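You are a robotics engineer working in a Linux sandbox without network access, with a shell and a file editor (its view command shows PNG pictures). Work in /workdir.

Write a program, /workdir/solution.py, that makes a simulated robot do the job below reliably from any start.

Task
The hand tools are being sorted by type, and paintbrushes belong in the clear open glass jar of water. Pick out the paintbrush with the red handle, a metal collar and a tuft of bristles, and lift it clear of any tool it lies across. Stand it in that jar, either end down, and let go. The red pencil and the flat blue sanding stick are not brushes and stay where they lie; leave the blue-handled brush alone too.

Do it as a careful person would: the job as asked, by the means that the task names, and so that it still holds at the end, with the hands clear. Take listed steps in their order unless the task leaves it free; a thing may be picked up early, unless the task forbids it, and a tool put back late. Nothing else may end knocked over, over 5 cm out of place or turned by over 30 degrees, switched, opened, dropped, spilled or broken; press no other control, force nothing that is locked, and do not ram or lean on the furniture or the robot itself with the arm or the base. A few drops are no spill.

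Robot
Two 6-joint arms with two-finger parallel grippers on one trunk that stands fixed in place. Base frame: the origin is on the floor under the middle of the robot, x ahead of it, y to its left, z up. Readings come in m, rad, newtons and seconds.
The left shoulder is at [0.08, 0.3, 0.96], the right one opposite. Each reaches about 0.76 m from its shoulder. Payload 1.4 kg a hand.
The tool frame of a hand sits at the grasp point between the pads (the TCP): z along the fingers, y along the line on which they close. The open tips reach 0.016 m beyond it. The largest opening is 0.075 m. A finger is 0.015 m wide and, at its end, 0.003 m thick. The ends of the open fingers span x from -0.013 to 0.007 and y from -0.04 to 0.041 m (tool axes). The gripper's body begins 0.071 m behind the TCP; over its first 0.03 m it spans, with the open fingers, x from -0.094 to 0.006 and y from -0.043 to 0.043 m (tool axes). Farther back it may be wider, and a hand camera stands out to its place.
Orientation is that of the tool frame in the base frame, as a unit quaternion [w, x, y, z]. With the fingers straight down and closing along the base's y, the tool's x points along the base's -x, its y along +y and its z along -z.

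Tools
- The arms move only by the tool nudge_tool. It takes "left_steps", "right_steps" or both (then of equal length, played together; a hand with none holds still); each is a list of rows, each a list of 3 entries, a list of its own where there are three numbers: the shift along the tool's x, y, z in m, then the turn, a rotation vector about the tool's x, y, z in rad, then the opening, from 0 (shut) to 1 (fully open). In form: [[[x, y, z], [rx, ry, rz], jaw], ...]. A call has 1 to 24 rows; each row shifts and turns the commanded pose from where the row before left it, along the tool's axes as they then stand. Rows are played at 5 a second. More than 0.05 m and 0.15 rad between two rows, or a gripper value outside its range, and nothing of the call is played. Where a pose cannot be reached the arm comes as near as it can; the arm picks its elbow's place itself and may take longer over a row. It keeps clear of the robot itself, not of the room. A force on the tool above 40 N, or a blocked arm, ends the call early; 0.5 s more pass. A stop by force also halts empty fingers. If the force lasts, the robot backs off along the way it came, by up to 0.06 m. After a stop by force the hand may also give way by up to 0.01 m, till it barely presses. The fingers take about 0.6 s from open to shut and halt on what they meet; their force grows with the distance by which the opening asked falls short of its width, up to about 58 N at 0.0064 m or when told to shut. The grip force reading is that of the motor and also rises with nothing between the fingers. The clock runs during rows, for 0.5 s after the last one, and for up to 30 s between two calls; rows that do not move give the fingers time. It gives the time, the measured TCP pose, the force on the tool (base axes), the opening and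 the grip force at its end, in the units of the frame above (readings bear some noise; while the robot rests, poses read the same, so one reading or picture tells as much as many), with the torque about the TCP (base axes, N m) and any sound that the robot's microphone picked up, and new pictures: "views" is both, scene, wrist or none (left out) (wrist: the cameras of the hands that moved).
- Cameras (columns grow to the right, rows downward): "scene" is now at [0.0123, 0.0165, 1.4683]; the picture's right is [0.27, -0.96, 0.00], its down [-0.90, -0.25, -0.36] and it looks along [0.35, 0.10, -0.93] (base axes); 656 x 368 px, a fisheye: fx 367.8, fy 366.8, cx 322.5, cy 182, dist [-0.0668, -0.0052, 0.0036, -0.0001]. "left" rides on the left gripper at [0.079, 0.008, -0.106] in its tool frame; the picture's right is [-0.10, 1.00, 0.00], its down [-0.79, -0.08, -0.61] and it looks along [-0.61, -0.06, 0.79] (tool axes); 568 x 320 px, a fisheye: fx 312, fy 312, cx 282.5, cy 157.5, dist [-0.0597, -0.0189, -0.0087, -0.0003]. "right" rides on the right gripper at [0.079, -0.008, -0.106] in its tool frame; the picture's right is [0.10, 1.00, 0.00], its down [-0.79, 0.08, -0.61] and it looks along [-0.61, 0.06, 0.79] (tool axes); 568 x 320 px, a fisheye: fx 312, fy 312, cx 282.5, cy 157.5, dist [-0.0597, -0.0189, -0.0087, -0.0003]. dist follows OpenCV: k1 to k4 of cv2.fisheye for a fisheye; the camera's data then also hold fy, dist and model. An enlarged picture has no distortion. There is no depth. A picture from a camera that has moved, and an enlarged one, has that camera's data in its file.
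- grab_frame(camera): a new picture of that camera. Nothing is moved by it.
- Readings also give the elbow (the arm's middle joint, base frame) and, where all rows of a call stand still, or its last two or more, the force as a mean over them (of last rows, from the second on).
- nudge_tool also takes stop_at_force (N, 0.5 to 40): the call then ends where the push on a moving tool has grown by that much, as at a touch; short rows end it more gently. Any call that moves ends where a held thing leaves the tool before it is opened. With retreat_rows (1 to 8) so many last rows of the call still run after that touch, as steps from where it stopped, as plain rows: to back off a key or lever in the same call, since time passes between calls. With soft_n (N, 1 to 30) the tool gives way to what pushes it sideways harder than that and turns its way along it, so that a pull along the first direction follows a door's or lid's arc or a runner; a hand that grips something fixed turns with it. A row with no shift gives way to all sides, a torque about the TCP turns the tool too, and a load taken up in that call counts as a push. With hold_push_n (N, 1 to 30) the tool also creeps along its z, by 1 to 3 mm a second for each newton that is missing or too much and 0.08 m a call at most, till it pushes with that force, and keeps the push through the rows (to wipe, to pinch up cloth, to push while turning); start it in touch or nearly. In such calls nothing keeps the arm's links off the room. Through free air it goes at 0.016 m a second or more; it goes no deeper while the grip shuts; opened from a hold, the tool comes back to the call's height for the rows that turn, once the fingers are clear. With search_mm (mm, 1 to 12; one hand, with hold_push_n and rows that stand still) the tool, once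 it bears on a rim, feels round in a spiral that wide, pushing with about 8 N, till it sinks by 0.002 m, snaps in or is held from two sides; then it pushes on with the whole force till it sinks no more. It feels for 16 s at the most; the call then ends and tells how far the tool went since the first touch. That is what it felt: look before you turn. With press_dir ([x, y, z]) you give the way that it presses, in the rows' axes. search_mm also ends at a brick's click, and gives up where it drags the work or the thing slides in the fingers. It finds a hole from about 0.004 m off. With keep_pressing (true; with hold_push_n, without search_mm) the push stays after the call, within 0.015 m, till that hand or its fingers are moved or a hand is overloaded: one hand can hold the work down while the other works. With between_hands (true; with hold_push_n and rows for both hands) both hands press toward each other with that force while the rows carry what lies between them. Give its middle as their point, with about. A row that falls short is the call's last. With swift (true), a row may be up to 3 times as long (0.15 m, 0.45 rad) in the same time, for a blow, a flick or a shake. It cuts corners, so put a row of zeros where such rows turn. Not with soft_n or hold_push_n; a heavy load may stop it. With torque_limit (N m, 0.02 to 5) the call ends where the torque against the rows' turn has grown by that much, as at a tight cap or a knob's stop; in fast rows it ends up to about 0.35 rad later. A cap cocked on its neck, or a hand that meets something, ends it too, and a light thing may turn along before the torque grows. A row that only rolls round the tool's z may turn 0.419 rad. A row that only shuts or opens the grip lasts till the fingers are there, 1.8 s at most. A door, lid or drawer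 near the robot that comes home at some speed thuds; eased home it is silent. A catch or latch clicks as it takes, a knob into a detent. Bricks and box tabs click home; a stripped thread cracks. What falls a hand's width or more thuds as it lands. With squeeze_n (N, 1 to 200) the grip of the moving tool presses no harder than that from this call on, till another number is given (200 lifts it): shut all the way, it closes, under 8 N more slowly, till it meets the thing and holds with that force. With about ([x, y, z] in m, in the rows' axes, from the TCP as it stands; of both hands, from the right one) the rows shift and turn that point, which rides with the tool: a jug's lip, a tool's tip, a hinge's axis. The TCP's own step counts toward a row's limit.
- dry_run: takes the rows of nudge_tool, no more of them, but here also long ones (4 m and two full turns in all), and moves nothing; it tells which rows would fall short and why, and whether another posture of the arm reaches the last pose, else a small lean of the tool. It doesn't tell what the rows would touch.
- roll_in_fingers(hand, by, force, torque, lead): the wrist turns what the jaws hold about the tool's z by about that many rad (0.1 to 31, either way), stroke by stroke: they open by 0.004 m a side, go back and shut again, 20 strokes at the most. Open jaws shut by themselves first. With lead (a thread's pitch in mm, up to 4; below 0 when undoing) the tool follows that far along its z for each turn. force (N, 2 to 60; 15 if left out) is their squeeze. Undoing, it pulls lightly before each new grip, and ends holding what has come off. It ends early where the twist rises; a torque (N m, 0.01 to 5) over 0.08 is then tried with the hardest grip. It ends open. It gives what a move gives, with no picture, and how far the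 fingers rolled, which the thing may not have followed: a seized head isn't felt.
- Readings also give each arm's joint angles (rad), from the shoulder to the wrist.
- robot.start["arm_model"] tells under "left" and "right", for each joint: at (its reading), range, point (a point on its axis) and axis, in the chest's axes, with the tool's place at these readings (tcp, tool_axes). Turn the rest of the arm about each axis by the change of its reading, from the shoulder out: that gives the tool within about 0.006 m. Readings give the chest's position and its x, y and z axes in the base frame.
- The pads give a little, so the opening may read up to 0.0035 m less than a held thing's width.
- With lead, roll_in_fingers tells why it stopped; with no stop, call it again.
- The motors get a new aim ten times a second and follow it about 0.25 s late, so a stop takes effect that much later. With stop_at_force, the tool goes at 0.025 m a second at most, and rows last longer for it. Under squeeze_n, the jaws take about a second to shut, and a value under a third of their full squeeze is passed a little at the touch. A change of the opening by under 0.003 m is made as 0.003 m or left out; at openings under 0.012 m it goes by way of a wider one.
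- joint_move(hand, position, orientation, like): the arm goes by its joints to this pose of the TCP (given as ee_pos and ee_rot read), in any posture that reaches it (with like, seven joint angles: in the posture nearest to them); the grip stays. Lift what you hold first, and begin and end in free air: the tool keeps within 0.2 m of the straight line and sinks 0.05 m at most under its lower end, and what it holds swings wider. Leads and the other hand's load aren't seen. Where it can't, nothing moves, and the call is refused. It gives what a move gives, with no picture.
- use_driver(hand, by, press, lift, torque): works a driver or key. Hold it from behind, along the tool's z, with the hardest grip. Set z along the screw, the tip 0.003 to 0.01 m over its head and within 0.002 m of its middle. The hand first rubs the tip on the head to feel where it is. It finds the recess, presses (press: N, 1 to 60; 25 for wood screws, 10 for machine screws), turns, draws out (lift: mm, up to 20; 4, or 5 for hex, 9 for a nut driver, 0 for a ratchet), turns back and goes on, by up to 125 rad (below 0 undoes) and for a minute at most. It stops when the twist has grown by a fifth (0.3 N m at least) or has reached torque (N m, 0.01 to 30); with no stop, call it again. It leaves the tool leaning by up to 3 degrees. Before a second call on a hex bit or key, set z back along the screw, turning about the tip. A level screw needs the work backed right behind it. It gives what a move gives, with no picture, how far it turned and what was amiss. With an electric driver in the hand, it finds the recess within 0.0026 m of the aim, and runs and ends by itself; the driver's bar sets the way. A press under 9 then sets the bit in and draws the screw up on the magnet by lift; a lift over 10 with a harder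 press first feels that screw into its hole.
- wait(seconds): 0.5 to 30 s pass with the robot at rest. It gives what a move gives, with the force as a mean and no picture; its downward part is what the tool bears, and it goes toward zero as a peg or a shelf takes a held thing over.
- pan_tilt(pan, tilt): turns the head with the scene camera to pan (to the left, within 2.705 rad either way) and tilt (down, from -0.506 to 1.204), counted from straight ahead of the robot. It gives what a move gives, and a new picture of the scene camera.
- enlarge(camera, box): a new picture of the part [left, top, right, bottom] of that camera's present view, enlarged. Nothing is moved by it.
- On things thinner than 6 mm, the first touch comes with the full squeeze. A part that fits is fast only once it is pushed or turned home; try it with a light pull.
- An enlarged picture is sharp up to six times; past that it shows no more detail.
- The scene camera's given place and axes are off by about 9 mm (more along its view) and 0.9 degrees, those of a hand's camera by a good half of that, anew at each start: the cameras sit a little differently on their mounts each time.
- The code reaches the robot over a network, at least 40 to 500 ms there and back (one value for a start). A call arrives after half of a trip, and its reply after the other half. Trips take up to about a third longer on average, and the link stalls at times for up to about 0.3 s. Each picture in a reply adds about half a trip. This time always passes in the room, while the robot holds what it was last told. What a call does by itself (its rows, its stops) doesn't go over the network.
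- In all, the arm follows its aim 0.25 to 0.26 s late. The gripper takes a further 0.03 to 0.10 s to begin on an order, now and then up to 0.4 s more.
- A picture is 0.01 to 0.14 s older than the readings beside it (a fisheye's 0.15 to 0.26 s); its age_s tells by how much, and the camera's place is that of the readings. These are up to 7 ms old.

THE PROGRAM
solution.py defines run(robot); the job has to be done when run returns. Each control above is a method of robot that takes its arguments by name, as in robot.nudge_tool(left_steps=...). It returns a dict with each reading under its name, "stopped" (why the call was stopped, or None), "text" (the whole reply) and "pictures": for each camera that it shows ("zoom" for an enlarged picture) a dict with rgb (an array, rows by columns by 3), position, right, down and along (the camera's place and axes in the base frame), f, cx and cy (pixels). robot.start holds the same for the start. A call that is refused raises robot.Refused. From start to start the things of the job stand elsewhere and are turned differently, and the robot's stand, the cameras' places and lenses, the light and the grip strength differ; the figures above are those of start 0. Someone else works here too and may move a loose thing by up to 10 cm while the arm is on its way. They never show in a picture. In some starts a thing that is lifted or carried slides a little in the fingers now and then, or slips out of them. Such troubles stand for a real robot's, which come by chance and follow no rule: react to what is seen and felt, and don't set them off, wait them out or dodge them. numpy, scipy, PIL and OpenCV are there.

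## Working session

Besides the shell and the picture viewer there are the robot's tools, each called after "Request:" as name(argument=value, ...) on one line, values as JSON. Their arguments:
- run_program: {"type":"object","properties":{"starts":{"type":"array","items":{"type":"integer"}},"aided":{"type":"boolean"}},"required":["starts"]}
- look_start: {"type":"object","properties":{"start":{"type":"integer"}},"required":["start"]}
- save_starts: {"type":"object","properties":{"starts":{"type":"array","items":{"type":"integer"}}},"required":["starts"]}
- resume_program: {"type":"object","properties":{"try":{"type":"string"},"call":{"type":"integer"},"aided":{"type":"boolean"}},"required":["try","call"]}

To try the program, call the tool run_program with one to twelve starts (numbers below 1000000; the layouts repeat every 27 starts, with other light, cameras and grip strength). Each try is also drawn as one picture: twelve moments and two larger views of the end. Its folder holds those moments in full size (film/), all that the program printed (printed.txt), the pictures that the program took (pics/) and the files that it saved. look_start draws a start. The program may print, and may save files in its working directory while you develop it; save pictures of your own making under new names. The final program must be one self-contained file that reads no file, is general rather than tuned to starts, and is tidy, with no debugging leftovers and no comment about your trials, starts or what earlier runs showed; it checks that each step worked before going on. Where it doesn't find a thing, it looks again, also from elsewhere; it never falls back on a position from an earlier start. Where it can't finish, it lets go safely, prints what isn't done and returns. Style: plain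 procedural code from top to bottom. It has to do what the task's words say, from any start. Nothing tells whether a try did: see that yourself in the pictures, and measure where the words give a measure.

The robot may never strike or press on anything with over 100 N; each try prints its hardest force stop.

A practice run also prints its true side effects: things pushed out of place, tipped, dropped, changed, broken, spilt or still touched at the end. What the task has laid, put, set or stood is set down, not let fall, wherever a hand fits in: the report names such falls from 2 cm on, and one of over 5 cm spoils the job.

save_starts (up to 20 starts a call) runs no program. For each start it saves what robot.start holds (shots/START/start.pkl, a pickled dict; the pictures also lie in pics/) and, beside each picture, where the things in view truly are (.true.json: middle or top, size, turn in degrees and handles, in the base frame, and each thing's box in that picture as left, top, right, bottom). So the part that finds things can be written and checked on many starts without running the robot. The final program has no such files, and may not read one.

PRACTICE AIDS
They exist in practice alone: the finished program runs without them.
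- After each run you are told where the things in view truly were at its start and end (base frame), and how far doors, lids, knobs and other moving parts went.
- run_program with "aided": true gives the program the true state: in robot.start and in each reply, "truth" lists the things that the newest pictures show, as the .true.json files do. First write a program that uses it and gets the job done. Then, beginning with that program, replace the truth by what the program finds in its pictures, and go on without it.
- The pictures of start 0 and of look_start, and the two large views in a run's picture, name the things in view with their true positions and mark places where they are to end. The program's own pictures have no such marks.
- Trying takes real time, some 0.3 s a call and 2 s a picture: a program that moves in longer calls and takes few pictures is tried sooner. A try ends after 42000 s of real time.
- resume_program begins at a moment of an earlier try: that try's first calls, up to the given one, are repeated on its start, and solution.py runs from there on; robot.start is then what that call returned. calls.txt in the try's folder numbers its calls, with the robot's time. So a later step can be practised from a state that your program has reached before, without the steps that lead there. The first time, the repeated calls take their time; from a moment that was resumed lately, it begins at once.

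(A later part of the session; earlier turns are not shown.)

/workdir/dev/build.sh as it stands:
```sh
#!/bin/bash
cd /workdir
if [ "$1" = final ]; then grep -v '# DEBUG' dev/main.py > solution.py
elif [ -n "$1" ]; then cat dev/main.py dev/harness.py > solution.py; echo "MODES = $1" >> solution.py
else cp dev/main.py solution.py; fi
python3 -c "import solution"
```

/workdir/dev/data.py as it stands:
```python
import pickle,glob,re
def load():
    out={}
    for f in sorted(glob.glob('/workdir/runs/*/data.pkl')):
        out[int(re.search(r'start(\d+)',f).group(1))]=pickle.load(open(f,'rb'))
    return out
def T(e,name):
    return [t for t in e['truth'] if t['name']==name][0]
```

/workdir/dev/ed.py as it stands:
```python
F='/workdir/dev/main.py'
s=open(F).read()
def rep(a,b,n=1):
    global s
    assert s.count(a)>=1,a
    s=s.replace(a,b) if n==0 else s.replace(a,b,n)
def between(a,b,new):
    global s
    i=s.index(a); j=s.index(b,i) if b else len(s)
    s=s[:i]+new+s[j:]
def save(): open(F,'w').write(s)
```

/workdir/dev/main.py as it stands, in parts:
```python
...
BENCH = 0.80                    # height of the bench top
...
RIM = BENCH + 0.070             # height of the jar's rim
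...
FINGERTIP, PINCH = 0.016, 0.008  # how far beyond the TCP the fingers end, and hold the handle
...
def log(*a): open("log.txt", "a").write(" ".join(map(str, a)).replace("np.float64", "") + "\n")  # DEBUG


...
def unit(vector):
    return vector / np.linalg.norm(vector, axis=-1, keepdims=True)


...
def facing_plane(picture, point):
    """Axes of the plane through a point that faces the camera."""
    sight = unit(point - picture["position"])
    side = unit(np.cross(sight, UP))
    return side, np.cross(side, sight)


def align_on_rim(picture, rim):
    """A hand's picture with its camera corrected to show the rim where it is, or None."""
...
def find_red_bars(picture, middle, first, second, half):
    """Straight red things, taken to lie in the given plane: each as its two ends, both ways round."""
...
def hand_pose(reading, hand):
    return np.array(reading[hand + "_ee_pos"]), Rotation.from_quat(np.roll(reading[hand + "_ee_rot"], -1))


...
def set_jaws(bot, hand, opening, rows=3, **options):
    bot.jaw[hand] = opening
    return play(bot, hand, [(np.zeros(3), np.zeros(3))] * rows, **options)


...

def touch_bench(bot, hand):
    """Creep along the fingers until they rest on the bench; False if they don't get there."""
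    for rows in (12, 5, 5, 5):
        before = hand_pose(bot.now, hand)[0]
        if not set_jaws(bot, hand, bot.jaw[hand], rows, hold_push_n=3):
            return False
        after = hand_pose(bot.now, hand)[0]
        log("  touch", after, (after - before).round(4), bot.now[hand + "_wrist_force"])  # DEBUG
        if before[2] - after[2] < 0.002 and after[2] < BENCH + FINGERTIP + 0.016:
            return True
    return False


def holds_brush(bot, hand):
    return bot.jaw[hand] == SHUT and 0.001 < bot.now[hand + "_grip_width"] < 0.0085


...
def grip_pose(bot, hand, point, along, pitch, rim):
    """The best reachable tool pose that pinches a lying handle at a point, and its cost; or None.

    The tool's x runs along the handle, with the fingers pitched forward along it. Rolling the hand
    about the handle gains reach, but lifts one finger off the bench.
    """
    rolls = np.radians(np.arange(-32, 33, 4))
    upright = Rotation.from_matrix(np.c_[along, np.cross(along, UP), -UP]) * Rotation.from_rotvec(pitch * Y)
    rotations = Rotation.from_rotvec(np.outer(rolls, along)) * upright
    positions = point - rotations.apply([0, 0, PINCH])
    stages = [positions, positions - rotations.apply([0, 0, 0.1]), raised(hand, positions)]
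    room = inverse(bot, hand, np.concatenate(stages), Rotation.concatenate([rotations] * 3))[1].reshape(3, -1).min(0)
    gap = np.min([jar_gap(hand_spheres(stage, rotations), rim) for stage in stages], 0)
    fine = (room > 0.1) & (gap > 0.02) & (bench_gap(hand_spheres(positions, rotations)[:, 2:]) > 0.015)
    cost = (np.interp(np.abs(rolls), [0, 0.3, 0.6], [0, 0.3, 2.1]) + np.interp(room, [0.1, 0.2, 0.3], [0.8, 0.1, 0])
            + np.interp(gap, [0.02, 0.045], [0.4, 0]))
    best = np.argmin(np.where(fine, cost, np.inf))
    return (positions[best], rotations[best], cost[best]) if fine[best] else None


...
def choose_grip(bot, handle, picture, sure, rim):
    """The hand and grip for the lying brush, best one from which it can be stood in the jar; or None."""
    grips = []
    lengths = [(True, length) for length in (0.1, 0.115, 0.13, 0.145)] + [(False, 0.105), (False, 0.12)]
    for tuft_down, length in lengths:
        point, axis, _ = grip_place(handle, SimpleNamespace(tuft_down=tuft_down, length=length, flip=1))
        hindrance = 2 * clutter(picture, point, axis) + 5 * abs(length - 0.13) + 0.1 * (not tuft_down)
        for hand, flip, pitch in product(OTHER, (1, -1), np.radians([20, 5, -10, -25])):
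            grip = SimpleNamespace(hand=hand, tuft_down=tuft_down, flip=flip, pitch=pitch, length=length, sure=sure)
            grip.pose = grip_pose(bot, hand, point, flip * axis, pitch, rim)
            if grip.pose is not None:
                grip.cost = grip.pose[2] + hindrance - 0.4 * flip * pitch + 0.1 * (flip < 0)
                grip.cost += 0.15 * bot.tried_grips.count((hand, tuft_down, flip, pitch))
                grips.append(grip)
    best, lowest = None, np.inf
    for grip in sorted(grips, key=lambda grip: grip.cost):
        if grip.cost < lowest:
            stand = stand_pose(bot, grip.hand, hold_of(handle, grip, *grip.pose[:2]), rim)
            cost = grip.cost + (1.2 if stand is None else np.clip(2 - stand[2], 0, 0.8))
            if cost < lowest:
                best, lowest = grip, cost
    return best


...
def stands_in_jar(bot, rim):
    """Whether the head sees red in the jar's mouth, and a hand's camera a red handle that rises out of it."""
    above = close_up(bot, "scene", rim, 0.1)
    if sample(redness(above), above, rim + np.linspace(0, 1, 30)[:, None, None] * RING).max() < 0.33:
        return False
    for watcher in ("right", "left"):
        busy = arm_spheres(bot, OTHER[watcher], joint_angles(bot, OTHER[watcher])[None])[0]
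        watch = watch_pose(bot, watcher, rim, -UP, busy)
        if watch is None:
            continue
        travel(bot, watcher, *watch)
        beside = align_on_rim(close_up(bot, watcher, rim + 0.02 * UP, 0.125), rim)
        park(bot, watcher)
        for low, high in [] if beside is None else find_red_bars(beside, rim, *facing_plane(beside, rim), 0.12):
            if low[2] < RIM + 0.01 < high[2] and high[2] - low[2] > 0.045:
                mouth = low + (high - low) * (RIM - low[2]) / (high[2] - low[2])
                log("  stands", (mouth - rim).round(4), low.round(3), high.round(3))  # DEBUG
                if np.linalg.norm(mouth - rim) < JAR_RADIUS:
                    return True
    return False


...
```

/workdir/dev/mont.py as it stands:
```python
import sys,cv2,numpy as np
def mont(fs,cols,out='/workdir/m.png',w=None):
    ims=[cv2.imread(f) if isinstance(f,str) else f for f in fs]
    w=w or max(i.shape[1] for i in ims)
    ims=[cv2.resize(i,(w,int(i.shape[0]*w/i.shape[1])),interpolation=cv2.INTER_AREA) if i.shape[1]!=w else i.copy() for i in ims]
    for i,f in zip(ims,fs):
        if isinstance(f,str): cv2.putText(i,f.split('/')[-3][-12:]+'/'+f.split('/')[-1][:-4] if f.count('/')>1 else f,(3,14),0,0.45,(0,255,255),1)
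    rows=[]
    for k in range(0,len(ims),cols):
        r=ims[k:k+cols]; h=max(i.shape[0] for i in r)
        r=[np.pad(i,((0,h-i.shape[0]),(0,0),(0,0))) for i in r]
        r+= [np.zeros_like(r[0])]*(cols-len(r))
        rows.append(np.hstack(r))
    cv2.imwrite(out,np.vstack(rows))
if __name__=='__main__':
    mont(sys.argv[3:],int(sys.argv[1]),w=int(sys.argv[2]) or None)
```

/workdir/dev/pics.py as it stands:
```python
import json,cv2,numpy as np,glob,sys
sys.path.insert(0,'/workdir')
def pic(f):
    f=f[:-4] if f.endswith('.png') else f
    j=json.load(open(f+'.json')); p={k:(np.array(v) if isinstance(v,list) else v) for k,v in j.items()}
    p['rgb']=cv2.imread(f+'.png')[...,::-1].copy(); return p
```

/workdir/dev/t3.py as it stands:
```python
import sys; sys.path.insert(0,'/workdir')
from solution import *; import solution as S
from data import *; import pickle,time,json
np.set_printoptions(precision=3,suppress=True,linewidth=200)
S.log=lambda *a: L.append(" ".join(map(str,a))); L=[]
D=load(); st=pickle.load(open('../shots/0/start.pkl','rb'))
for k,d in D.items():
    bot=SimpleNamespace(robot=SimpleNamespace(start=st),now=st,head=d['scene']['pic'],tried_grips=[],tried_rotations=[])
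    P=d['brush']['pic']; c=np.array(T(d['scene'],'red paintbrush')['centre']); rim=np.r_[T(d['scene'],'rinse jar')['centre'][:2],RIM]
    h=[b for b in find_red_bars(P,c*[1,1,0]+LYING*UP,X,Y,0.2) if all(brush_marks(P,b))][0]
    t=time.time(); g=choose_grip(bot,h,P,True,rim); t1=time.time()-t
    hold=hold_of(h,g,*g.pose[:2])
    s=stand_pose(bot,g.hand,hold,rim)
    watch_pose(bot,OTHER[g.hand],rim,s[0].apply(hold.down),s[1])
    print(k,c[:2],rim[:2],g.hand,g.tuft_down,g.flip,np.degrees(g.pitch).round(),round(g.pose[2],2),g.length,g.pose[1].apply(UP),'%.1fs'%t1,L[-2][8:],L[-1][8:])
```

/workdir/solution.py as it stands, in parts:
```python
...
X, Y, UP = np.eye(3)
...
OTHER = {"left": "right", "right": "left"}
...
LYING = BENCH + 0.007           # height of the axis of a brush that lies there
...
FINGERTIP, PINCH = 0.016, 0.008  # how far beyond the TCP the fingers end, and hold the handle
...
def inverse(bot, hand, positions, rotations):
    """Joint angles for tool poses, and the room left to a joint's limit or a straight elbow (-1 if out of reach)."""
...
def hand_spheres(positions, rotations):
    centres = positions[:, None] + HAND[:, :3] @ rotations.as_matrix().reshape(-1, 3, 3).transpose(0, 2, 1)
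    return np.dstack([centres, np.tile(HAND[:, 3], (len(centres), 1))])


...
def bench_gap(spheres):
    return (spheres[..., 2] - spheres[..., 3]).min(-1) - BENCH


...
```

Request:
run_program(starts=[93,95,99,100,101,102,103,104], aided=true)

```text
start 93: the program ran to its end; ended at 210 s after 156 calls; force stops 0; side effects: none; picture: runs/015_start93/film.png
truly, at the start (base frame, m): red paintbrush middle [0.57, 0.098, 0.809], turned -90.0 degrees; rinse jar middle [0.466, -0.135, 0.836], turned 166.0 degrees; pencil middle [0.46, 0.12, 0.804], turned -80.0 degrees; sanding stick middle [0.57, 0.1, 0.803], turned -20.0 degrees; lilac tape piece middle [0.812, -0.281, 0.807], its own corners [[0.79, -0.264, 0.813], [0.791, -0.3, 0.812], [0.836, -0.298, 0.806], [0.834, -0.262, 0.806]], 100% lying open; lilac tape piece middle [0.813, -0.33, 0.807], its own corners [[0.793, -0.31, 0.812], [0.79, -0.346, 0.813], [0.835, -0.35, 0.806], [0.837, -0.314, 0.806]], 100% lying open; lilac tape piece middle [0.811, -0.378, 0.807], its own corners [[0.789, -0.361, 0.813], [0.79, -0.397, 0.813], [0.835, -0.395, 0.806], [0.833, -0.359, 0.806]], 100% lying open
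truly, at the end (base frame, m): red paintbrush middle [0.45, -0.117, 0.874], turned 133.0 degrees; rinse jar middle [0.466, -0.135, 0.836], turned 166.0 degrees; pencil middle [0.46, 0.12, 0.804], turned -80.0 degrees; sanding stick middle [0.57, 0.1, 0.803], turned -20.0 degrees
MODE carry
Not done: the brush wasn't found within reach.

start 95: the program ran to its end; ended at 295 s after 208 calls; force stops 0; side effects: none; picture: runs/015_start95/film.png
truly, at the start (base frame, m): red paintbrush middle [0.57, 0.098, 0.809], turned -90.0 degrees; rinse jar middle [0.594, -0.176, 0.836], turned -103.0 degrees; pencil middle [0.46, 0.12, 0.804], turned -80.0 degrees; sanding stick middle [0.57, 0.1, 0.803], turned -20.0 degrees; lilac tape piece middle [0.812, -0.281, 0.807], its own corners [[0.79, -0.264, 0.813], [0.791, -0.3, 0.812], [0.836, -0.298, 0.806], [0.834, -0.262, 0.806]], 100% lying open; lilac tape piece middle [0.813, -0.33, 0.807], its own corners [[0.793, -0.31, 0.812], [0.79, -0.346, 0.813], [0.835, -0.35, 0.806], [0.837, -0.314, 0.806]], 100% lying open; lilac tape piece middle [0.811, -0.378, 0.807], its own corners [[0.789, -0.361, 0.813], [0.79, -0.397, 0.813], [0.835, -0.395, 0.806], [0.833, -0.359, 0.806]], 100% lying open
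truly, at the end (base frame, m): red paintbrush middle [0.624, -0.064, 0.803], turned -91.0 degrees; rinse jar middle [0.594, -0.176, 0.836], turned -103.0 degrees; pencil middle [0.46, 0.12, 0.804], turned -80.0 degrees; sanding stick middle [0.57, 0.1, 0.803], turned -20.0 degrees
truly, parts that move: holder arm turns from -100 (shut) to 100 (open) degrees: 0 at the start, 0 to 0 on the way, 0 at the end; tweezers leg turns from 4 (shut) to 0 (open) degrees: 4.2 at the start, 4.2 to 4.2 on the way, 4.2 at the end; airbrush trigger slides from 0 (shut) to 4 (open) mm: -0 at the start, -0 to -0 on the way, -0 at the end; airbrush power button slides from 0 (shut) to 2 (open) mm: -0 at the start, -0 to -0 on the way, -0 at the end
MODE hover
Not done: the brush could not be stood in the jar.

start 99: the program ran to its end; ended at 155 s after 118 calls; force stops 0; side effects: none; picture: runs/015_start99/film.png
truly, at the start (base frame, m): red paintbrush middle [0.62, 0.098, 0.809], turned -90.0 degrees; rinse jar middle [0.586, -0.053, 0.836], turned 107.0 degrees; pencil middle [0.51, 0.12, 0.804], turned -80.0 degrees; sanding stick middle [0.62, 0.1, 0.803], turned -20.0 degrees
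truly, at the end (base frame, m): red paintbrush middle [0.599, -0.033, 0.873], turned -119.0 degrees; rinse jar middle [0.586, -0.053, 0.836], turned 107.0 degrees; pencil middle [0.51, 0.12, 0.804], turned -80.0 degrees
truly, parts that move: tweezers leg turns from 4 (shut) to 0 (open) degrees: 4.2 at the start, 4.2 to 4.2 on the way, 4.2 at the end; top drawer unit drawer slides from 0 (shut) to 455 (open) mm: 0 at the start, 0 to 0 on the way, 0 at the end
MODE carry
The brush couldn't be guided into the jar; looking again.
The brush couldn't be guided into the jar; looking again.
The brush couldn't be guided into the jar; looking again.
The red brush stands in the jar.

start 100: the program ran to its end; ended at 84 s after 48 calls; force stops 0; side effects: none; picture: runs/015_start100/film.png
truly, at the start (base frame, m): red paintbrush middle [0.57, 0.148, 0.809], turned -90.0 degrees; rinse jar middle [0.56, -0.011, 0.836], turned -16.0 degrees; pencil middle [0.46, 0.17, 0.804], turned -80.0 degrees; sanding stick middle [0.57, 0.15, 0.803], turned -20.0 degrees; lilac tape piece middle [0.811, -0.328, 0.807], its own corners [[0.789, -0.311, 0.813], [0.79, -0.347, 0.813], [0.835, -0.345, 0.806], [0.833, -0.309, 0.806]], 100% lying open; lilac tape piece middle [0.813, -0.28, 0.807], its own corners [[0.793, -0.26, 0.812], [0.79, -0.296, 0.813], [0.835, -0.3, 0.806], [0.837, -0.264, 0.806]], 100% lying open; lilac tape piece middle [0.812, -0.231, 0.807], its own corners [[0.79, -0.214, 0.813], [0.791, -0.25, 0.812], [0.836, -0.248, 0.806], [0.834, -0.212, 0.806]], 100% lying open
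truly, at the end (base frame, m): red paintbrush middle [0.575, 0.008, 0.873], turned -132.0 degrees; rinse jar middle [0.56, -0.011, 0.836], turned -16.0 degrees; pencil middle [0.46, 0.17, 0.804], turned -80.0 degrees; sanding stick middle [0.57, 0.15, 0.803], turned -20.0 degrees
truly, parts that move: tweezers leg turns from 4 (shut) to 0 (open) degrees: 4.2 at the start, 4.2 to 4.2 on the way, 4.2 at the end
MODE hover
The red brush stands in the jar.

start 101: the program ran to its end; ended at 120 s after 84 calls; force stops 0; side effects: none; picture: runs/015_start101/film.png
truly, at the start (base frame, m): red paintbrush middle [0.62, 0.148, 0.809], turned -90.0 degrees; rinse jar middle [0.523, -0.125, 0.836], turned 42.0 degrees; pencil middle [0.51, 0.17, 0.804], turned -80.0 degrees; sanding stick middle [0.62, 0.15, 0.803], turned -20.0 degrees
truly, at the end (base frame, m): red paintbrush middle [0.533, -0.103, 0.873], turned -113.0 degrees; rinse jar middle [0.523, -0.125, 0.836], turned 42.0 degrees; pencil middle [0.51, 0.17, 0.804], turned -80.0 degrees; sanding stick middle [0.62, 0.15, 0.803], turned -20.0 degrees
MODE lift
The red brush stands in the jar.

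start 102: the program ran to its end; ended at 70 s after 46 calls; force stops 0; side effects: round brush was dropped, not set down; picture: runs/015_start102/film.png
truly, at the start (base frame, m): red paintbrush middle [0.62, 0.098, 0.809], turned -90.0 degrees; rinse jar middle [0.526, -0.171, 0.836], turned 4.0 degrees; pencil middle [0.51, 0.12, 0.804], turned -80.0 degrees; sanding stick middle [0.62, 0.1, 0.803], turned -20.0 degrees
truly, at the end (base frame, m): red paintbrush middle [0.506, -0.158, 0.873], turned -39.0 degrees; rinse jar middle [0.526, -0.171, 0.836], turned 4.0 degrees; pencil middle [0.51, 0.12, 0.804], turned -80.0 degrees
MODE hover
The red brush stands in the jar.

start 103: the program ran to its end; ended at 215 s after 144 calls; force stops 0; side effects: none; picture: runs/015_start103/film.png
truly, at the start (base frame, m): red paintbrush middle [0.62, 0.098, 0.809], turned -90.0 degrees; rinse jar middle [0.625, -0.192, 0.836], turned -148.0 degrees; pencil middle [0.51, 0.12, 0.804], turned -80.0 degrees; sanding stick middle [0.62, 0.1, 0.803], turned -20.0 degrees
truly, at the end (base frame, m): red paintbrush middle [0.684, -0.023, 0.804], turned -135.0 degrees; rinse jar middle [0.625, -0.192, 0.836], turned -148.0 degrees; pencil middle [0.51, 0.12, 0.804], turned -80.0 degrees
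truly, parts that move: tweezers leg turns from 4 (shut) to 0 (open) degrees: 4.2 at the start, 4.2 to 4.2 on the way, 4.2 at the end
MODE carry
The fingers didn't lift the brush.
The fingers didn't lift the brush.
The fingers didn't lift the brush.
The fingers didn't lift the brush.
Not done: the brush wasn't found within reach.

start 104: the program ran to its end; ended at 156 s after 88 calls; force stops 0; side effects: none; picture: runs/015_start104/film.png
truly, at the start (base frame, m): red paintbrush middle [0.62, 0.098, 0.809], turned -90.0 degrees; rinse jar middle [0.5, -0.055, 0.836], turned -17.0 degrees; pencil middle [0.51, 0.12, 0.804], turned -80.0 degrees; sanding stick middle [0.62, 0.1, 0.803], turned -20.0 degrees
truly, at the end (base frame, m): red paintbrush middle [0.48, -0.069, 0.873], turned -145.0 degrees; rinse jar middle [0.5, -0.055, 0.836], turned -17.0 degrees; pencil middle [0.51, 0.12, 0.804], turned -80.0 degrees; sanding stick middle [0.62, 0.1, 0.803], turned -20.0 degrees
truly, parts that move: tweezers leg turns from 4 (shut) to 0 (open) degrees: 4.2 at the start, 4.2 to 4.2 on the way, 4.2 at the end
MODE carry
The red brush stands in the jar.
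```

```bash
cd /workdir; grep -v "move\|bar \|  stand \|tips\|rim" runs/015_start103/log.txt | cut -c1-200 | sed -n 11,60p; echo; grep -v "bar \|  stand \|tips\|rim" runs/015_start95/log.txt | cut -c1-200 | sed -n 19,50p; tail -12 runs/015_start93/log.txt | cut -c1-200;  grep -A4 "FAKE" runs/015_start93/log.txt | cut -c1-200
```

```text
  watch right [60. 20.] room 0.52 view 0.051 crossing 0.69 apart 0.168
FAKE drop 0.0
grip {'hand': 'left', 'tuft_down': False, 'flip': 1, 'pitch': (0.3490658503988659), 'length': 0.12, 'sure': True, 'cost': (1.6270061592979617)} 1.6166324994575079
  track [[0.699, 0.0248, 0.807], [0.6364, -0.0264, 0.807]] (False, False) ((11.0), (13.0), 0.13) [ 0.0075 -0.0067  0.    ]
  track [[0.6959, 0.0184, 0.807], [0.6393, -0.0281, 0.807]] (False, False) ((11.0), (13.0), 0.09) [ 0.0042 -0.0007  0.    ]
  track [[0.7033, 0.02, 0.807], [0.6419, -0.0307, 0.807]] (False, False) ((11.0), (13.0), 0.09) [ 0.0047 -0.0008  0.    ]
  touch [ 0.6454 -0.0257  0.8184] [ 0.0188 -0.007  -0.0154] [-9.3, 5.2, 4.1]
  touch [ 0.6492 -0.0279  0.8184] [ 0.0038 -0.0022  0.    ] [-5.6, 2.5, 4.1]
  track [[0.7108, 0.0194, 0.8074], [0.6455, -0.0347, 0.8074]] (False, False) ((10.0), (13.0), 0.04) [ 0.006 -0.002  0.   ]
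  between [-0.0033 -0.0035  0.0103]
  shut 0.0 [ 0.6584 -0.031   0.8145] [-0.0055  0.      0.008 ]
grip {'hand': 'left', 'tuft_down': False, 'flip': 1, 'pitch': (0.3490658503988659), 'length': 0.12, 'sure': True, 'cost': (2.201316802700866)} 2.040943142860413
  track [[0.7025, 0.0217, 0.807], [0.6427, -0.0326, 0.807]] (False, False) ((11.0), (13.0), 0.13) [ 0.0074 -0.0072  0.    ]
  track [[0.7012, 0.0154, 0.807], [0.6464, -0.035, 0.807]] (False, False) ((11.0), (13.0), 0.11) [ 0.0042 -0.0019  0.    ]
  track [[0.7103, 0.02, 0.807], [0.6478, -0.0374, 0.807]] (False, False) ((11.0), (13.0), 0.09) [ 0.0027 -0.0012  0.    ]
  touch [ 0.6501 -0.0325  0.8238] [ 0.0151 -0.0055 -0.0135] [-2.3, 1.6, 2.4]
  touch [ 0.6503 -0.0311  0.8236] [ 0.0002  0.0014 -0.0002] [-4.3, 1.6, 3.2]
  track [[0.7048, 0.0211, 0.8126], [0.6453, -0.0336, 0.8126]] (False, False) ((11.0), (12.0), 0.02) [-0.0017  0.0046  0.    ]
  between [ 0.0006 -0.0073  0.0091]
  shut 0.0 [ 0.6594 -0.037   0.8367] [-0.0033  0.      0.008 ]
grip {'hand': 'left', 'tuft_down': False, 'flip': -1, 'pitch': (-0.4363323129985824), 'length': 0.12, 'sure': True, 'cost': (1.5176384369660956)} 1.4421713621655283
  track [[0.7063, 0.0386, 0.807], [0.6086, -0.0157, 0.807]] (True, True) ((6.0), (9.0), 0.2) [-0.0094 -0.0106  0.    ]
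  track [[0.7066, 0.0354, 0.807], [0.6102, -0.0186, 0.807]] (True, True) ((6.0), (9.0), 0.19) [ 0.0016 -0.003   0.    ]
  track [[0.7025, 0.0313, 0.807], [0.61, -0.0209, 0.807]] (True, True) ((5.0), (8.0), 0.15) [-0.0002 -0.0023  0.    ]
  touch [ 0.6236 -0.0192  0.8137] [ 0.023  -0.0087 -0.0238] [-14.3, 7.1, 1.4]
  touch [ 0.6287 -0.0211  0.8138] [ 0.0051 -0.0019  0.0001] [-6.8, 2.4, 2.6]
  track [[0.7139, 0.0275, 0.8028], [0.6211, -0.0253, 0.8028]] (True, True) ((5.0), (7.0), 0.16) [ 0.011  -0.0044  0.    ]
  between [0.0021 0.0055 0.0096]
  shut 0.0 [ 0.638  -0.0248  0.8049] [0.0028 0.     0.008 ]
grip {'hand': 'left', 'tuft_down': False, 'flip': 1, 'pitch': (0.3490658503988659), 'length': 0.12, 'sure': True, 'cost': (1.841485201239708)} 1.5311115413992542
  track [[0.6999, 0.0212, 0.807], [0.6361, -0.0246, 0.807]] (False, False) ((11.0), (13.0), 0.14) [ 0.0067 -0.0053  0.    ]
  track [[0.6983, 0.0136, 0.807], [0.6404, -0.0281, 0.807]] (False, False) ((11.0), (13.0), 0.14) [ 0.0063 -0.0021  0.    ]
  track [[0.7079, 0.0166, 0.807], [0.6426, -0.0309, 0.807]] (False, False) ((11.0), (13.0), 0.1) [ 0.0053 -0.0005  0.    ]
  touch [ 0.6519 -0.0303  0.8197] [ 0.0208 -0.0078 -0.0179] [-2.9, 2.5, 3.9]
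  touch [ 0.6569 -0.033   0.8327] [ 0.005  -0.0027  0.013 ] [-4.8, 1.7, 6.1]
  touch [ 0.6538 -0.0304  0.8176] [-0.0031  0.0026 -0.0151] [-4.3, 1.8, 3.6]
  touch [ 0.6539 -0.0304  0.8176] [0.0001 0.     0.    ] [-2.4, 0.5, 3.7]
  track [[0.711, 0.0218, 0.8066], [0.6422, -0.0349, 0.8066]] (False, False) ((11.0), (12.0), 0.03) [ 0.0028 -0.0017  0.    ]
  between [-0.0051 -0.0088  0.0062]
  shut 0.0 [ 0.6487 -0.0271  0.7863] [0.0057 0.     0.008 ]
grip None None
grip None None
grip None None

  move left 47.5 [ 0.577  -0.1218  1.0508] [ 0.0033 -0.0031 -0.0091] 0.0123
  move left 48.2 [ 0.5746 -0.1198  1.0571] [ 0.0009 -0.0011 -0.0028] 0.0035
grip {'hand': 'left', 'tuft_down': True, 'flip': 1, 'pitch': (0.3490658503988659), 'length': 0.145, 'sure': True, 'cost': (2.0944707430289626)} 2.009097083188509
  move left 72.2 [0.6034 0.0153 0.8923] [ 0.0014 -0.0036 -0.0043] 0.0066
  track [[0.633, 0.0152, 0.807], [0.6289, -0.0836, 0.807]] (True, False) ((7.0), (13.0), 0.0) [-0.0167  0.0038  0.    ]
  move left 73.3 [0.6022 0.0106 0.873 ] [-0.0046  0.0001  0.0076] 0.0102
  track [[0.6313, 0.0156, 0.807], [0.6271, -0.0859, 0.807]] (True, False) ((7.0), (13.0), 0.0) [-0.0017  0.0004  0.    ]
  move left 74.3 [0.6149 0.003  0.8445] [0.0006 0.001  0.0006] 0.0018
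  track [[0.6331, 0.016, 0.807], [0.6289, -0.0848, 0.807]] (True, False) ((8.0), (13.0), 0.0) [0.0018 0.0004 0.    ]
  move left 75.2 [0.6174 0.0009 0.8399] [-0.0013  0.001   0.002 ] 0.0031
  touch [ 0.6223 -0.0018  0.8375] [ 0.0049 -0.0027 -0.0024] [-12.0, 6.3, 5.5]
  touch [ 0.6233 -0.0019  0.8374] [ 0.001  -0.0001 -0.0001] [-10.1, 4.4, 4.6]
  touch [ 0.624  -0.0022  0.8374] [ 0.0007 -0.0003  0.    ] [-9.1, 5.9, 5.3]
  touch [ 0.6247 -0.0026  0.8371] [ 0.0007 -0.0004 -0.0003] [-9.6, 4.2, 5.9]
grip {'hand': 'left', 'tuft_down': True, 'flip': 1, 'pitch': (0.3490658503988659), 'length': 0.145, 'sure': True, 'cost': (2.2438220890891234)} 2.00844842924867
  move left 104.2 [0.6013 0.0144 0.8805] [-0.0007 -0.0042 -0.0161] 0.0193
  track [[0.6349, 0.0155, 0.807], [0.6309, -0.0817, 0.807]] (True, False) ((7.0), (13.0), 0.0) [-0.0148  0.0045  0.    ]
  move left 105.0 [0.6101 0.01   0.886 ] [ 0.0014 -0.0009  0.0206] 0.0248
  move left 106.2 [0.6076 0.0112 0.8631] [-0.0011  0.0003 -0.0023] 0.0032
  track [[0.6338, 0.0152, 0.807], [0.6294, -0.0827, 0.807]] (True, False) ((7.0), (13.0), 0.0) [-0.0012 -0.0003  0.    ]
  move left 107.3 [0.6177 0.0045 0.8443] [0.0011 0.0029 0.0004] 0.0034
  track [[0.6326, 0.0156, 0.807], [0.6283, -0.0817, 0.807]] (True, False) ((7.25), (13.0), 0.0) [-0.0012  0.0004  0.    ]
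  move left 108.2 [6.16e-01 1.00e-04 8.39e-01] [-0.002   0.0006  0.0011] 0.003
  touch [ 0.6211 -0.0023  0.8379] [ 0.0051 -0.0024 -0.0011] [-9.8, 4.4, 4.9]
  touch [ 0.622  -0.0029  0.8377] [ 0.0009 -0.0006 -0.0002] [-10.1, 5.8, 5.3]
  touch [ 0.6224 -0.0031  0.8376] [ 0.0004 -0.0002 -0.0001] [-9.9, 6.1, 5.8]
  touch [ 0.6232 -0.0038  0.8374] [ 0.0008 -0.0007 -0.0002] [-7.7, 3.8, 6.8]
grip {'hand': 'left', 'tuft_down': True, 'flip': 1, 'pitch': (0.3490658503988659), 'length': 0.145, 'sure': True, 'cost': (2.3975112752101966)} 2.0121376153697432
  move left 137.4 [0.6018 0.0161 0.8815] [-0.0002 -0.0025 -0.0151] 0.0175
  track [[0.637, 0.0155, 0.807], [0.6334, -0.0797, 0.807]] (True, False) ((7.0), (13.0), 0.0) [-0.0127  0.0045  0.    ]
  move left 138.5 [0.6122 0.009  0.88  ] [ 0.0014 -0.0018  0.0146] 0.0177
  track [[0.6368, 0.0152, 0.807], [0.6314, -0.0889, 0.807]] (True, False) ((7.0), (13.0), 0.0) [-0.0002 -0.0003  0.    ]
  bar scene [[0.451, 0.181, 0.807], [0.472, 0.046, 0.807]] 0.136 False False ((13.0), (13.0), -0.0)
  bar scene [[0.472, 0.046, 0.807], [0.451, 0.181, 0.807]] 0.136 False False ((13.0), (13.0), -0.01)
  bar scene [[0.451, 0.181, 0.807], [0.472, 0.046, 0.807]] 0.136 False False ((13.0), (13.0), -0.01)
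  bar scene [[0.47, 0.047, 0.807], [0.448, 0.181, 0.807]] 0.136 False False ((13.0), (13.0), -0.01)
  bar scene [[0.448, 0.181, 0.807], [0.47, 0.047, 0.807]] 0.136 False False ((13.0), (13.0), -0.0)
  bar scene [[0.47, 0.047, 0.807], [0.448, 0.181, 0.807]] 0.136 False False ((13.0), (13.0), -0.01)
  bar scene [[0.448, 0.181, 0.807], [0.47, 0.047, 0.807]] 0.136 False False ((13.0), (13.0), -0.0)
  bar scene [[0.47, 0.047, 0.807], [0.448, 0.181, 0.807]] 0.136 False False ((13.0), (13.0), -0.01)
  bar scene [[0.448, 0.181, 0.807], [0.47, 0.047, 0.807]] 0.136 False False ((13.0), (13.0), -0.0)
  bar scene [[0.475, 0.047, 0.807], [0.454, 0.182, 0.807]] 0.137 False False ((13.0), (13.0), -0.0)
  bar scene [[0.454, 0.182, 0.807], [0.475, 0.047, 0.807]] 0.137 False False ((13.0), (13.0), -0.0)
grip None None
FAKE drop 0.0
  rim [ 0.466 -0.137  0.87 ] 0.89
  bar scene [[0.649, 0.033, 0.807], [0.532, -0.017, 0.807]] 0.127 True True ((6.0), (12.0), 0.29)
  stand right [-0.5   0.87  0.  ] [ 0.05  0.66 -0.75] room 0.37 view 0.022 broadside 0.39 gap 0.031
  stand left [-0.17  0.98  0.  ] [ 0.87  0.16 -0.48] room 0.42 view -0.022 broadside 0.53 gap 0.021
```

```bash
cd /workdir/dev; cat > t11.py <<'E'
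import sys; sys.path.insert(0,'/workdir')
from solution import *; import solution as S
import pickle,time,json,glob
np.set_printoptions(precision=2,suppress=True,linewidth=220)
st=pickle.load(open('../shots/0/start.pkl','rb'))
bot=SimpleNamespace(robot=SimpleNamespace(start=st),now=st)
rolls=np.radians(np.arange(-32,33,4))
def best(c,h,pitches,offs):
    axis=np.array([np.cos(h),np.sin(h),0]); P=[];R=[];RO=[]
    for flip,p,o in product((1,-1),np.radians(pitches),offs):
        along=flip*axis; up=Rotation.from_matrix(np.c_[along,np.cross(along,UP),-UP])*Rotation.from_rotvec(p*Y)
        r=Rotation.from_rotvec(np.outer(rolls,along))*up; P.append(c+o*axis-r.apply([0,0,PINCH])); R.append(r); RO.append(rolls)
    P=np.concatenate(P);R=Rotation.concatenate(R);RO=np.abs(np.concatenate(RO)); out=99
    ok=bench_gap(hand_spheres(P,R)[:,2:])>0.015
    for hand in OTHER:
        room=inverse(bot,hand,P,R)[1]; f=ok&(room>0.2)
        if f.any(): out=min(out,np.degrees(RO[f].min()))
    return int(round(out))
for name,pit,offs in (('now',(20,5,-10,-25),(-0.058,0.033)),('more',(32,20,5,-10,-25,-38),(-0.058,0.033)),('more45',(32,20,-25,-38,-45),(-0.07,0.055))):
    print(name)
    for x in (0.62,0.65,0.68,0.71):
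        print(x,' | '.join(' '.join('%2d'%best(np.array([x,y,LYING]),h,pit,offs) for h in np.radians(range(0,360,30))) for y in (0.1,0)))
E
python3 t11.py
```

```text
now
0.62  0  4 20 12  4  0  0  8 20 12  0  0 |  8  0 12 16 20 20 20 20 20 16 12  0
0.65  0 12 24 20 16 20 16 16 24 20  8  0 | 20 24 20 24 32 28 99 28 32 24 20 24
0.68 16 20 32 28 24 99 99 24 32 28 20 24 | 99 32 32 32 99 99 99 99 99 32 32 32
0.71 99 28 99 99 99 99 99 99 99 99 28 99 | 99 99 99 99 99 99 99 99 99 99 99 99
more
0.62  0  0  8 12  0  0  0  0 20 12  0  0 |  0  0  0 16  0  0  0  0  0 16  0  0
0.65  0  4 24 20  0  0  0  8 24 20  0  0 |  0  0  4 24 12  0  8  0 12 24  4  0
0.68  0 12 32 28 12  0  0 16 32 28  8  0 | 12  0 16 32 24 28 24 28 24 32 16  0
0.71  0 20 99 99 24 20 20 24 99 99 16  0 | 24 99 28 99 99 99 99 99 99 99 28 99
more45
0.62  0  0  0 12  0  0  0  0  0 12  0  0 |  0  0  0 16  0  0  0  0  0 16  0  0
0.65  0  0  4 20  0  0  0  0 24 20  0  0 |  0  0  0 24  0  0  0  0  0 24  0  0
0.68  0  4 32 28  0  0  0 12 32 28  0  0 |  0  0  4 32 16  0  0  0 16 32  4  0
0.71  0 16 99 99 16  0  0 20 99 99 12  0 |  4  0 24 99 28  0 28  0 28 99 24  0
```

```bash
cd /workdir; grep -n "lowered\|stands\|watch\|align" runs/015_start93/log.txt | cut -c1-170; ls runs/015_start93/pics/*.png | tail -42 | head -8; python3 - <<'E'
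import json,glob,os
for f in sorted(glob.glob('/workdir/runs/015_start93/pics/*.json'))[-120:]:
    if 'true' in f: continue
    j=json.load(open(f)); print(os.path.basename(f)[:3],[round(x,2) for x in j['position']][2],round(j['f']),end=' | ')
E
```

```text
24:  watch right [60. 36.] room 0.47 view 0.056 crossing 0.82 apart 0.125
49:  watch left [270.  20.] room 0.63 view 0.040 crossing 0.83 apart 0.081
51:  align 0.53 [-0.66  0.38  1.86  0.03  1.29]
55:  align 0.54 [-0.2   0.37  1.71  0.11  1.37]
64:  lowered [('red paintbrush', [0.455, -0.12, 0.885], [0.804, 0.965]), ('rinse jar', [0.466, -0.135, 0.836], [0.8, 0.872])]
66:  watch right [40. 20.] room 0.72 view 0.092 crossing 0.85 apart 0.526
67:  align 0.54 [-1.27 -2.29  1.4  -1.21  1.53]
68:  watch left [290.  20.] room 1.07 view 0.084 crossing 0.79 apart 0.336
69:  align 0.38 [-0.78  1.04  1.64  0.38  1.35]
84:  watch right [40. 20.] room 0.72 view 0.092 crossing 0.85 apart 0.525
85:  align 0.54 [-1.22 -2.27  1.56 -0.96  1.39]
86:  watch left [290.  20.] room 1.07 view 0.084 crossing 0.79 apart 0.335
87:  align 0.39 [-0.73  1.14  1.73  0.48  1.36]
102:  watch right [40. 20.] room 0.72 view 0.092 crossing 0.84 apart 0.526
103:  align 0.54 [-1.12 -2.27  1.5  -1.15  1.36]
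104:  watch left [290.  20.] room 1.07 view 0.084 crossing 0.79 apart 0.336
105:  align 0.39 [-0.83  1.14  1.72  0.44  1.42]
runs/015_start93/pics/128_zoom.png
runs/015_start93/pics/129_zoom.png
runs/015_start93/pics/131_zoom.png
runs/015_start93/pics/135_zoom.png
runs/015_start93/pics/137_zoom.png
runs/015_start93/pics/138_zoom.png
runs/015_start93/pics/139_zoom.png
runs/015_start93/pics/141_zoom.png
000 1.0 312 | 000 1.0 312 | 000 1.47 368 | 001 1.49 368 | 002 1.49 1113 | 003 1.49 2020 | 004 1.49 1112 | 005 1.49 1940 | 013 1.03 421 | 015 1.0 421 | 017 0.97 421 | 022 0.94 421 | 029 1.49 1113 | 030 1.49 2020 | 042 1.49 1113 | 043 1.49 2020 | 044 1.49 2020 | 046 1.49 1112 | 047 1.49 1990 | 051 0.97 421 | 053 0.93 421 | 057 0.91 421 | 063 0.88 421 | 069 1.49 1113 | 070 1.49 2020 | 076 1.49 1688 | 077 0.97 529 | 078 0.97 312 | 080 1.49 1738 | 081 0.97 541 | 082 0.97 312 | 086 0.97 541 | 088 0.97 541 | 090 0.97 541 | 091 0.97 312 | 099 1.49 1113 | 100 1.49 2020 | 101 1.49 2020 | 104 0.98 551 | 108 0.98 548 | 110 1.49 1112 | 111 1.49 1740 | 112 1.49 1113 | 113 1.49 1760 | 114 1.5 368 | 115 1.5 1169 | 116 1.5 1756 | 117 1.5 1271 | 118 1.5 1721 | 119 1.5 1026 | 120 1.5 1721 | 121 1.5 368 | 122 1.5 1171 | 123 1.5 1270 | 124 1.5 1020 | 125 1.5 1450 | 126 1.49 368 | 127 1.49 1119 | 128 1.49 2017 | 129 1.49 2017 | 131 0.97 543 | 135 0.98 544 | 137 1.49 1112 | 138 1.49 1727 | 139 1.49 1119 | 141 1.49 1775 | 142 1.5 368 | 143 1.5 1170 | 144 1.5 1742 | 145 1.5 1279 | 146 1.5 1721 | 147 1.5 1028 | 148 1.5 1721 | 149 1.5 368 | 150 1.5 1170 | 151 1.5 1278 | 152 1.5 1024 | 153 1.5 1452 | 154 1.49 368 | 155 1.49 1112 | 156 1.49 2017 | 157 1.49 2017 | 159 0.97 540 | 163 0.98 546 | 165 1.49 1111 | 166 1.49 1727 | 167 1.49 1112 | 168 1.49 1771 | 169 1.5 368 | 170 1.5 1170 | 171 1.5 1756 | 172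 1.5 1271 | 173 1.5 1736 | 174 1.5 1028 | 175 1.5 1736 | 176 1.5 368 | 177 1.5 1171 | 178 1.5 1270 | 179 1.5 1024 | 180 1.5 1452 | 
```

```bash
cd /workdir/runs/015_start93/pics; python3 /workdir/dev/mont.py 3 400 101_zoom.png 104_zoom.png 108_zoom.png; cd /workdir/dev; python3 - <<'E'
from pics import *; from solution import *; import solution as S
S.log=lambda *a:0
rim=np.array([0.466,-0.137,0.87])
for n in ('104','108'):
    b=align_on_rim(pic(f'../runs/015_start93/pics/{n}_zoom'),rim)
    print([(x-rim).round(3).tolist() for x in find_red_bars(b,rim,*facing_plane(b,rim),0.12)[::2]])
E
```

```text
[[[-0.012, 0.01, -0.006], [-0.027, 0.048, 0.033]], [[-0.069, 0.068, -0.018], [-0.084, 0.087, -0.013]]]
[[[-0.011, -0.002, -0.006], [-0.021, -0.015, 0.021]]]
```

View /workdir/m.png

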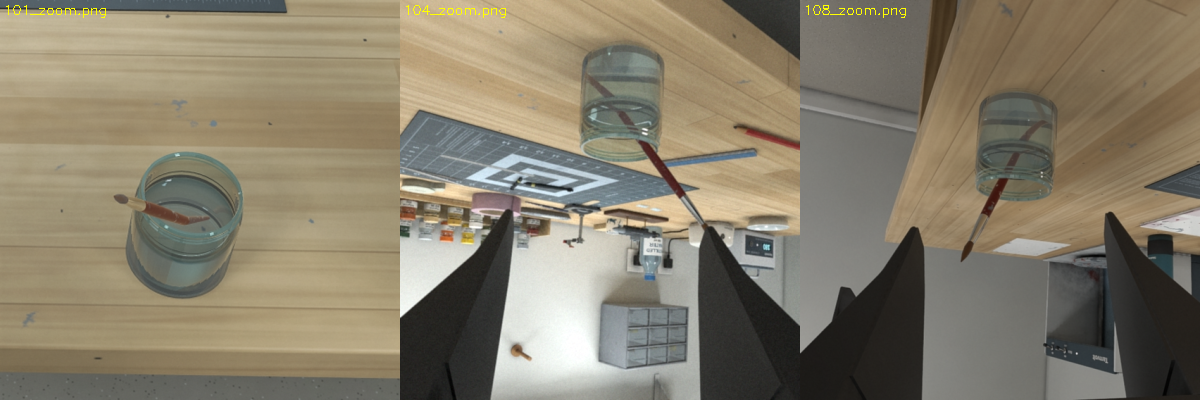

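```bash
cd /workdir/dev; python3 - <<'E'
from ed import *
rep('if low[2] < RIM + 0.01 < high[2] and high[2] - low[2] > 0.045:','if low[2] < RIM + 0.005 and high[2] > RIM + 0.015 and unit(high - low)[2] > 0.5:')
rep('np.radians([20, 5, -10, -25])):','np.radians([32, 20, 5, -10, -25, -38])):')
rep('''grip.cost += 0.15 * bot.tried_grips''','''grip.cost += 0.3 * (abs(pitch) > 0.5) + 0.15 * bot.tried_grips''')
rep('np.interp(room, [0.1, 0.2, 0.3], [0.8, 0.1, 0])','np.interp(room, [0.1, 0.2, 0.3, 0.5], [0.9, 0.2, 0.06, 0])')
between('def touch_bench(','def holds_brush','''def touch_bench(bot, hand):
    """Creep along the fingers until they rest on the bench; False if they don't get there."""
    for press, rows in enumerate((12, 5, 5, 5, 5)):
        before = hand_pose(bot.now, hand)[0]
        if not set_jaws(bot, hand, bot.jaw[hand], rows, hold_push_n=3):
            return False
        after = hand_pose(bot.now, hand)[0]
        log("  touch", after, (after - before).round(4), bot.now[hand + "_wrist_force"])  # DEBUG
        if before[2] - after[2] < 0.002 and after[2] < BENCH + FINGERTIP + 0.012 + 0.006 * press:
            return True     # the higher the hand reads, the longer it has to stay put to count
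    return False


''')
save()
E
./build.sh; python3 t3.py | cut -c1-110; ./build.sh '["lift","carry","hover"]'
```

```text
28 [0.57  0.098] [ 0.47  -0.061] left True 1 20.0 0.15 0.13 [ 0.065 -0.342 -0.937] 3.8s left [0.94 0.34 0.  ] 
29 [0.62  0.148] [ 0.675 -0.086] left True 1 20.0 0.32 0.13 [ 0.268 -0.335 -0.903] 3.9s left [0.17 0.98 0.  ] 
30 [0.62  0.098] [ 0.506 -0.091] left True 1 20.0 1.06 0.13 [ 0.381 -0.343 -0.858] 4.1s left [0.77 0.64 0.  ] 
31 [0.62  0.148] [ 0.481 -0.055] left True 1 20.0 0.27 0.13 [ 0.201 -0.339 -0.919] 3.8s left [0.94 0.34 0.  ] 
32 [0.62  0.148] [ 0.589 -0.162] left True 1 20.0 0.43 0.13 [ 0.257 -0.344 -0.903] 3.8s left [0.17 0.98 0.  ] 
33 [0.57  0.098] [ 0.553 -0.217] left True 1 20.0 0.17 0.13 [ 0.126 -0.344 -0.931] 3.7s left [0.5  0.87 0.  ] 
34 [0.62  0.148] [0.508 0.01 ] left True 1 20.0 0.45 0.13 [ 0.259 -0.342 -0.903] 3.7s left [0.94 0.34 0.  ] [ 
35 [0.57  0.148] [ 0.551 -0.137] left True 1 20.0 0.12 0.13 [ 0.069 -0.341 -0.937] 3.7s left [0.5  0.87 0.  ] 
36 [0.57  0.098] [ 0.474 -0.151] left True 1 20.0 0.18 0.13 [ 0.135 -0.34  -0.931] 3.7s left [0.77 0.64 0.  ] 
38 [0.62  0.098] [ 0.618 -0.084] left True 1 20.0 0.73 0.13 [ 0.319 -0.344 -0.883] 3.9s left [0.17 0.98 0.  ] 
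39 [0.57  0.098] [ 0.466 -0.135] left True 1 20.0 0.12 0.13 [ 0.069 -0.341 -0.937] 3.9s left [0.77 0.64 0.  ] 
40 [0.62  0.098] [ 0.685 -0.021] left True 1 20.0 0.31 0.13 [ 0.265 -0.338 -0.903] 4.0s left [0.17 0.98 0.  ] 
```

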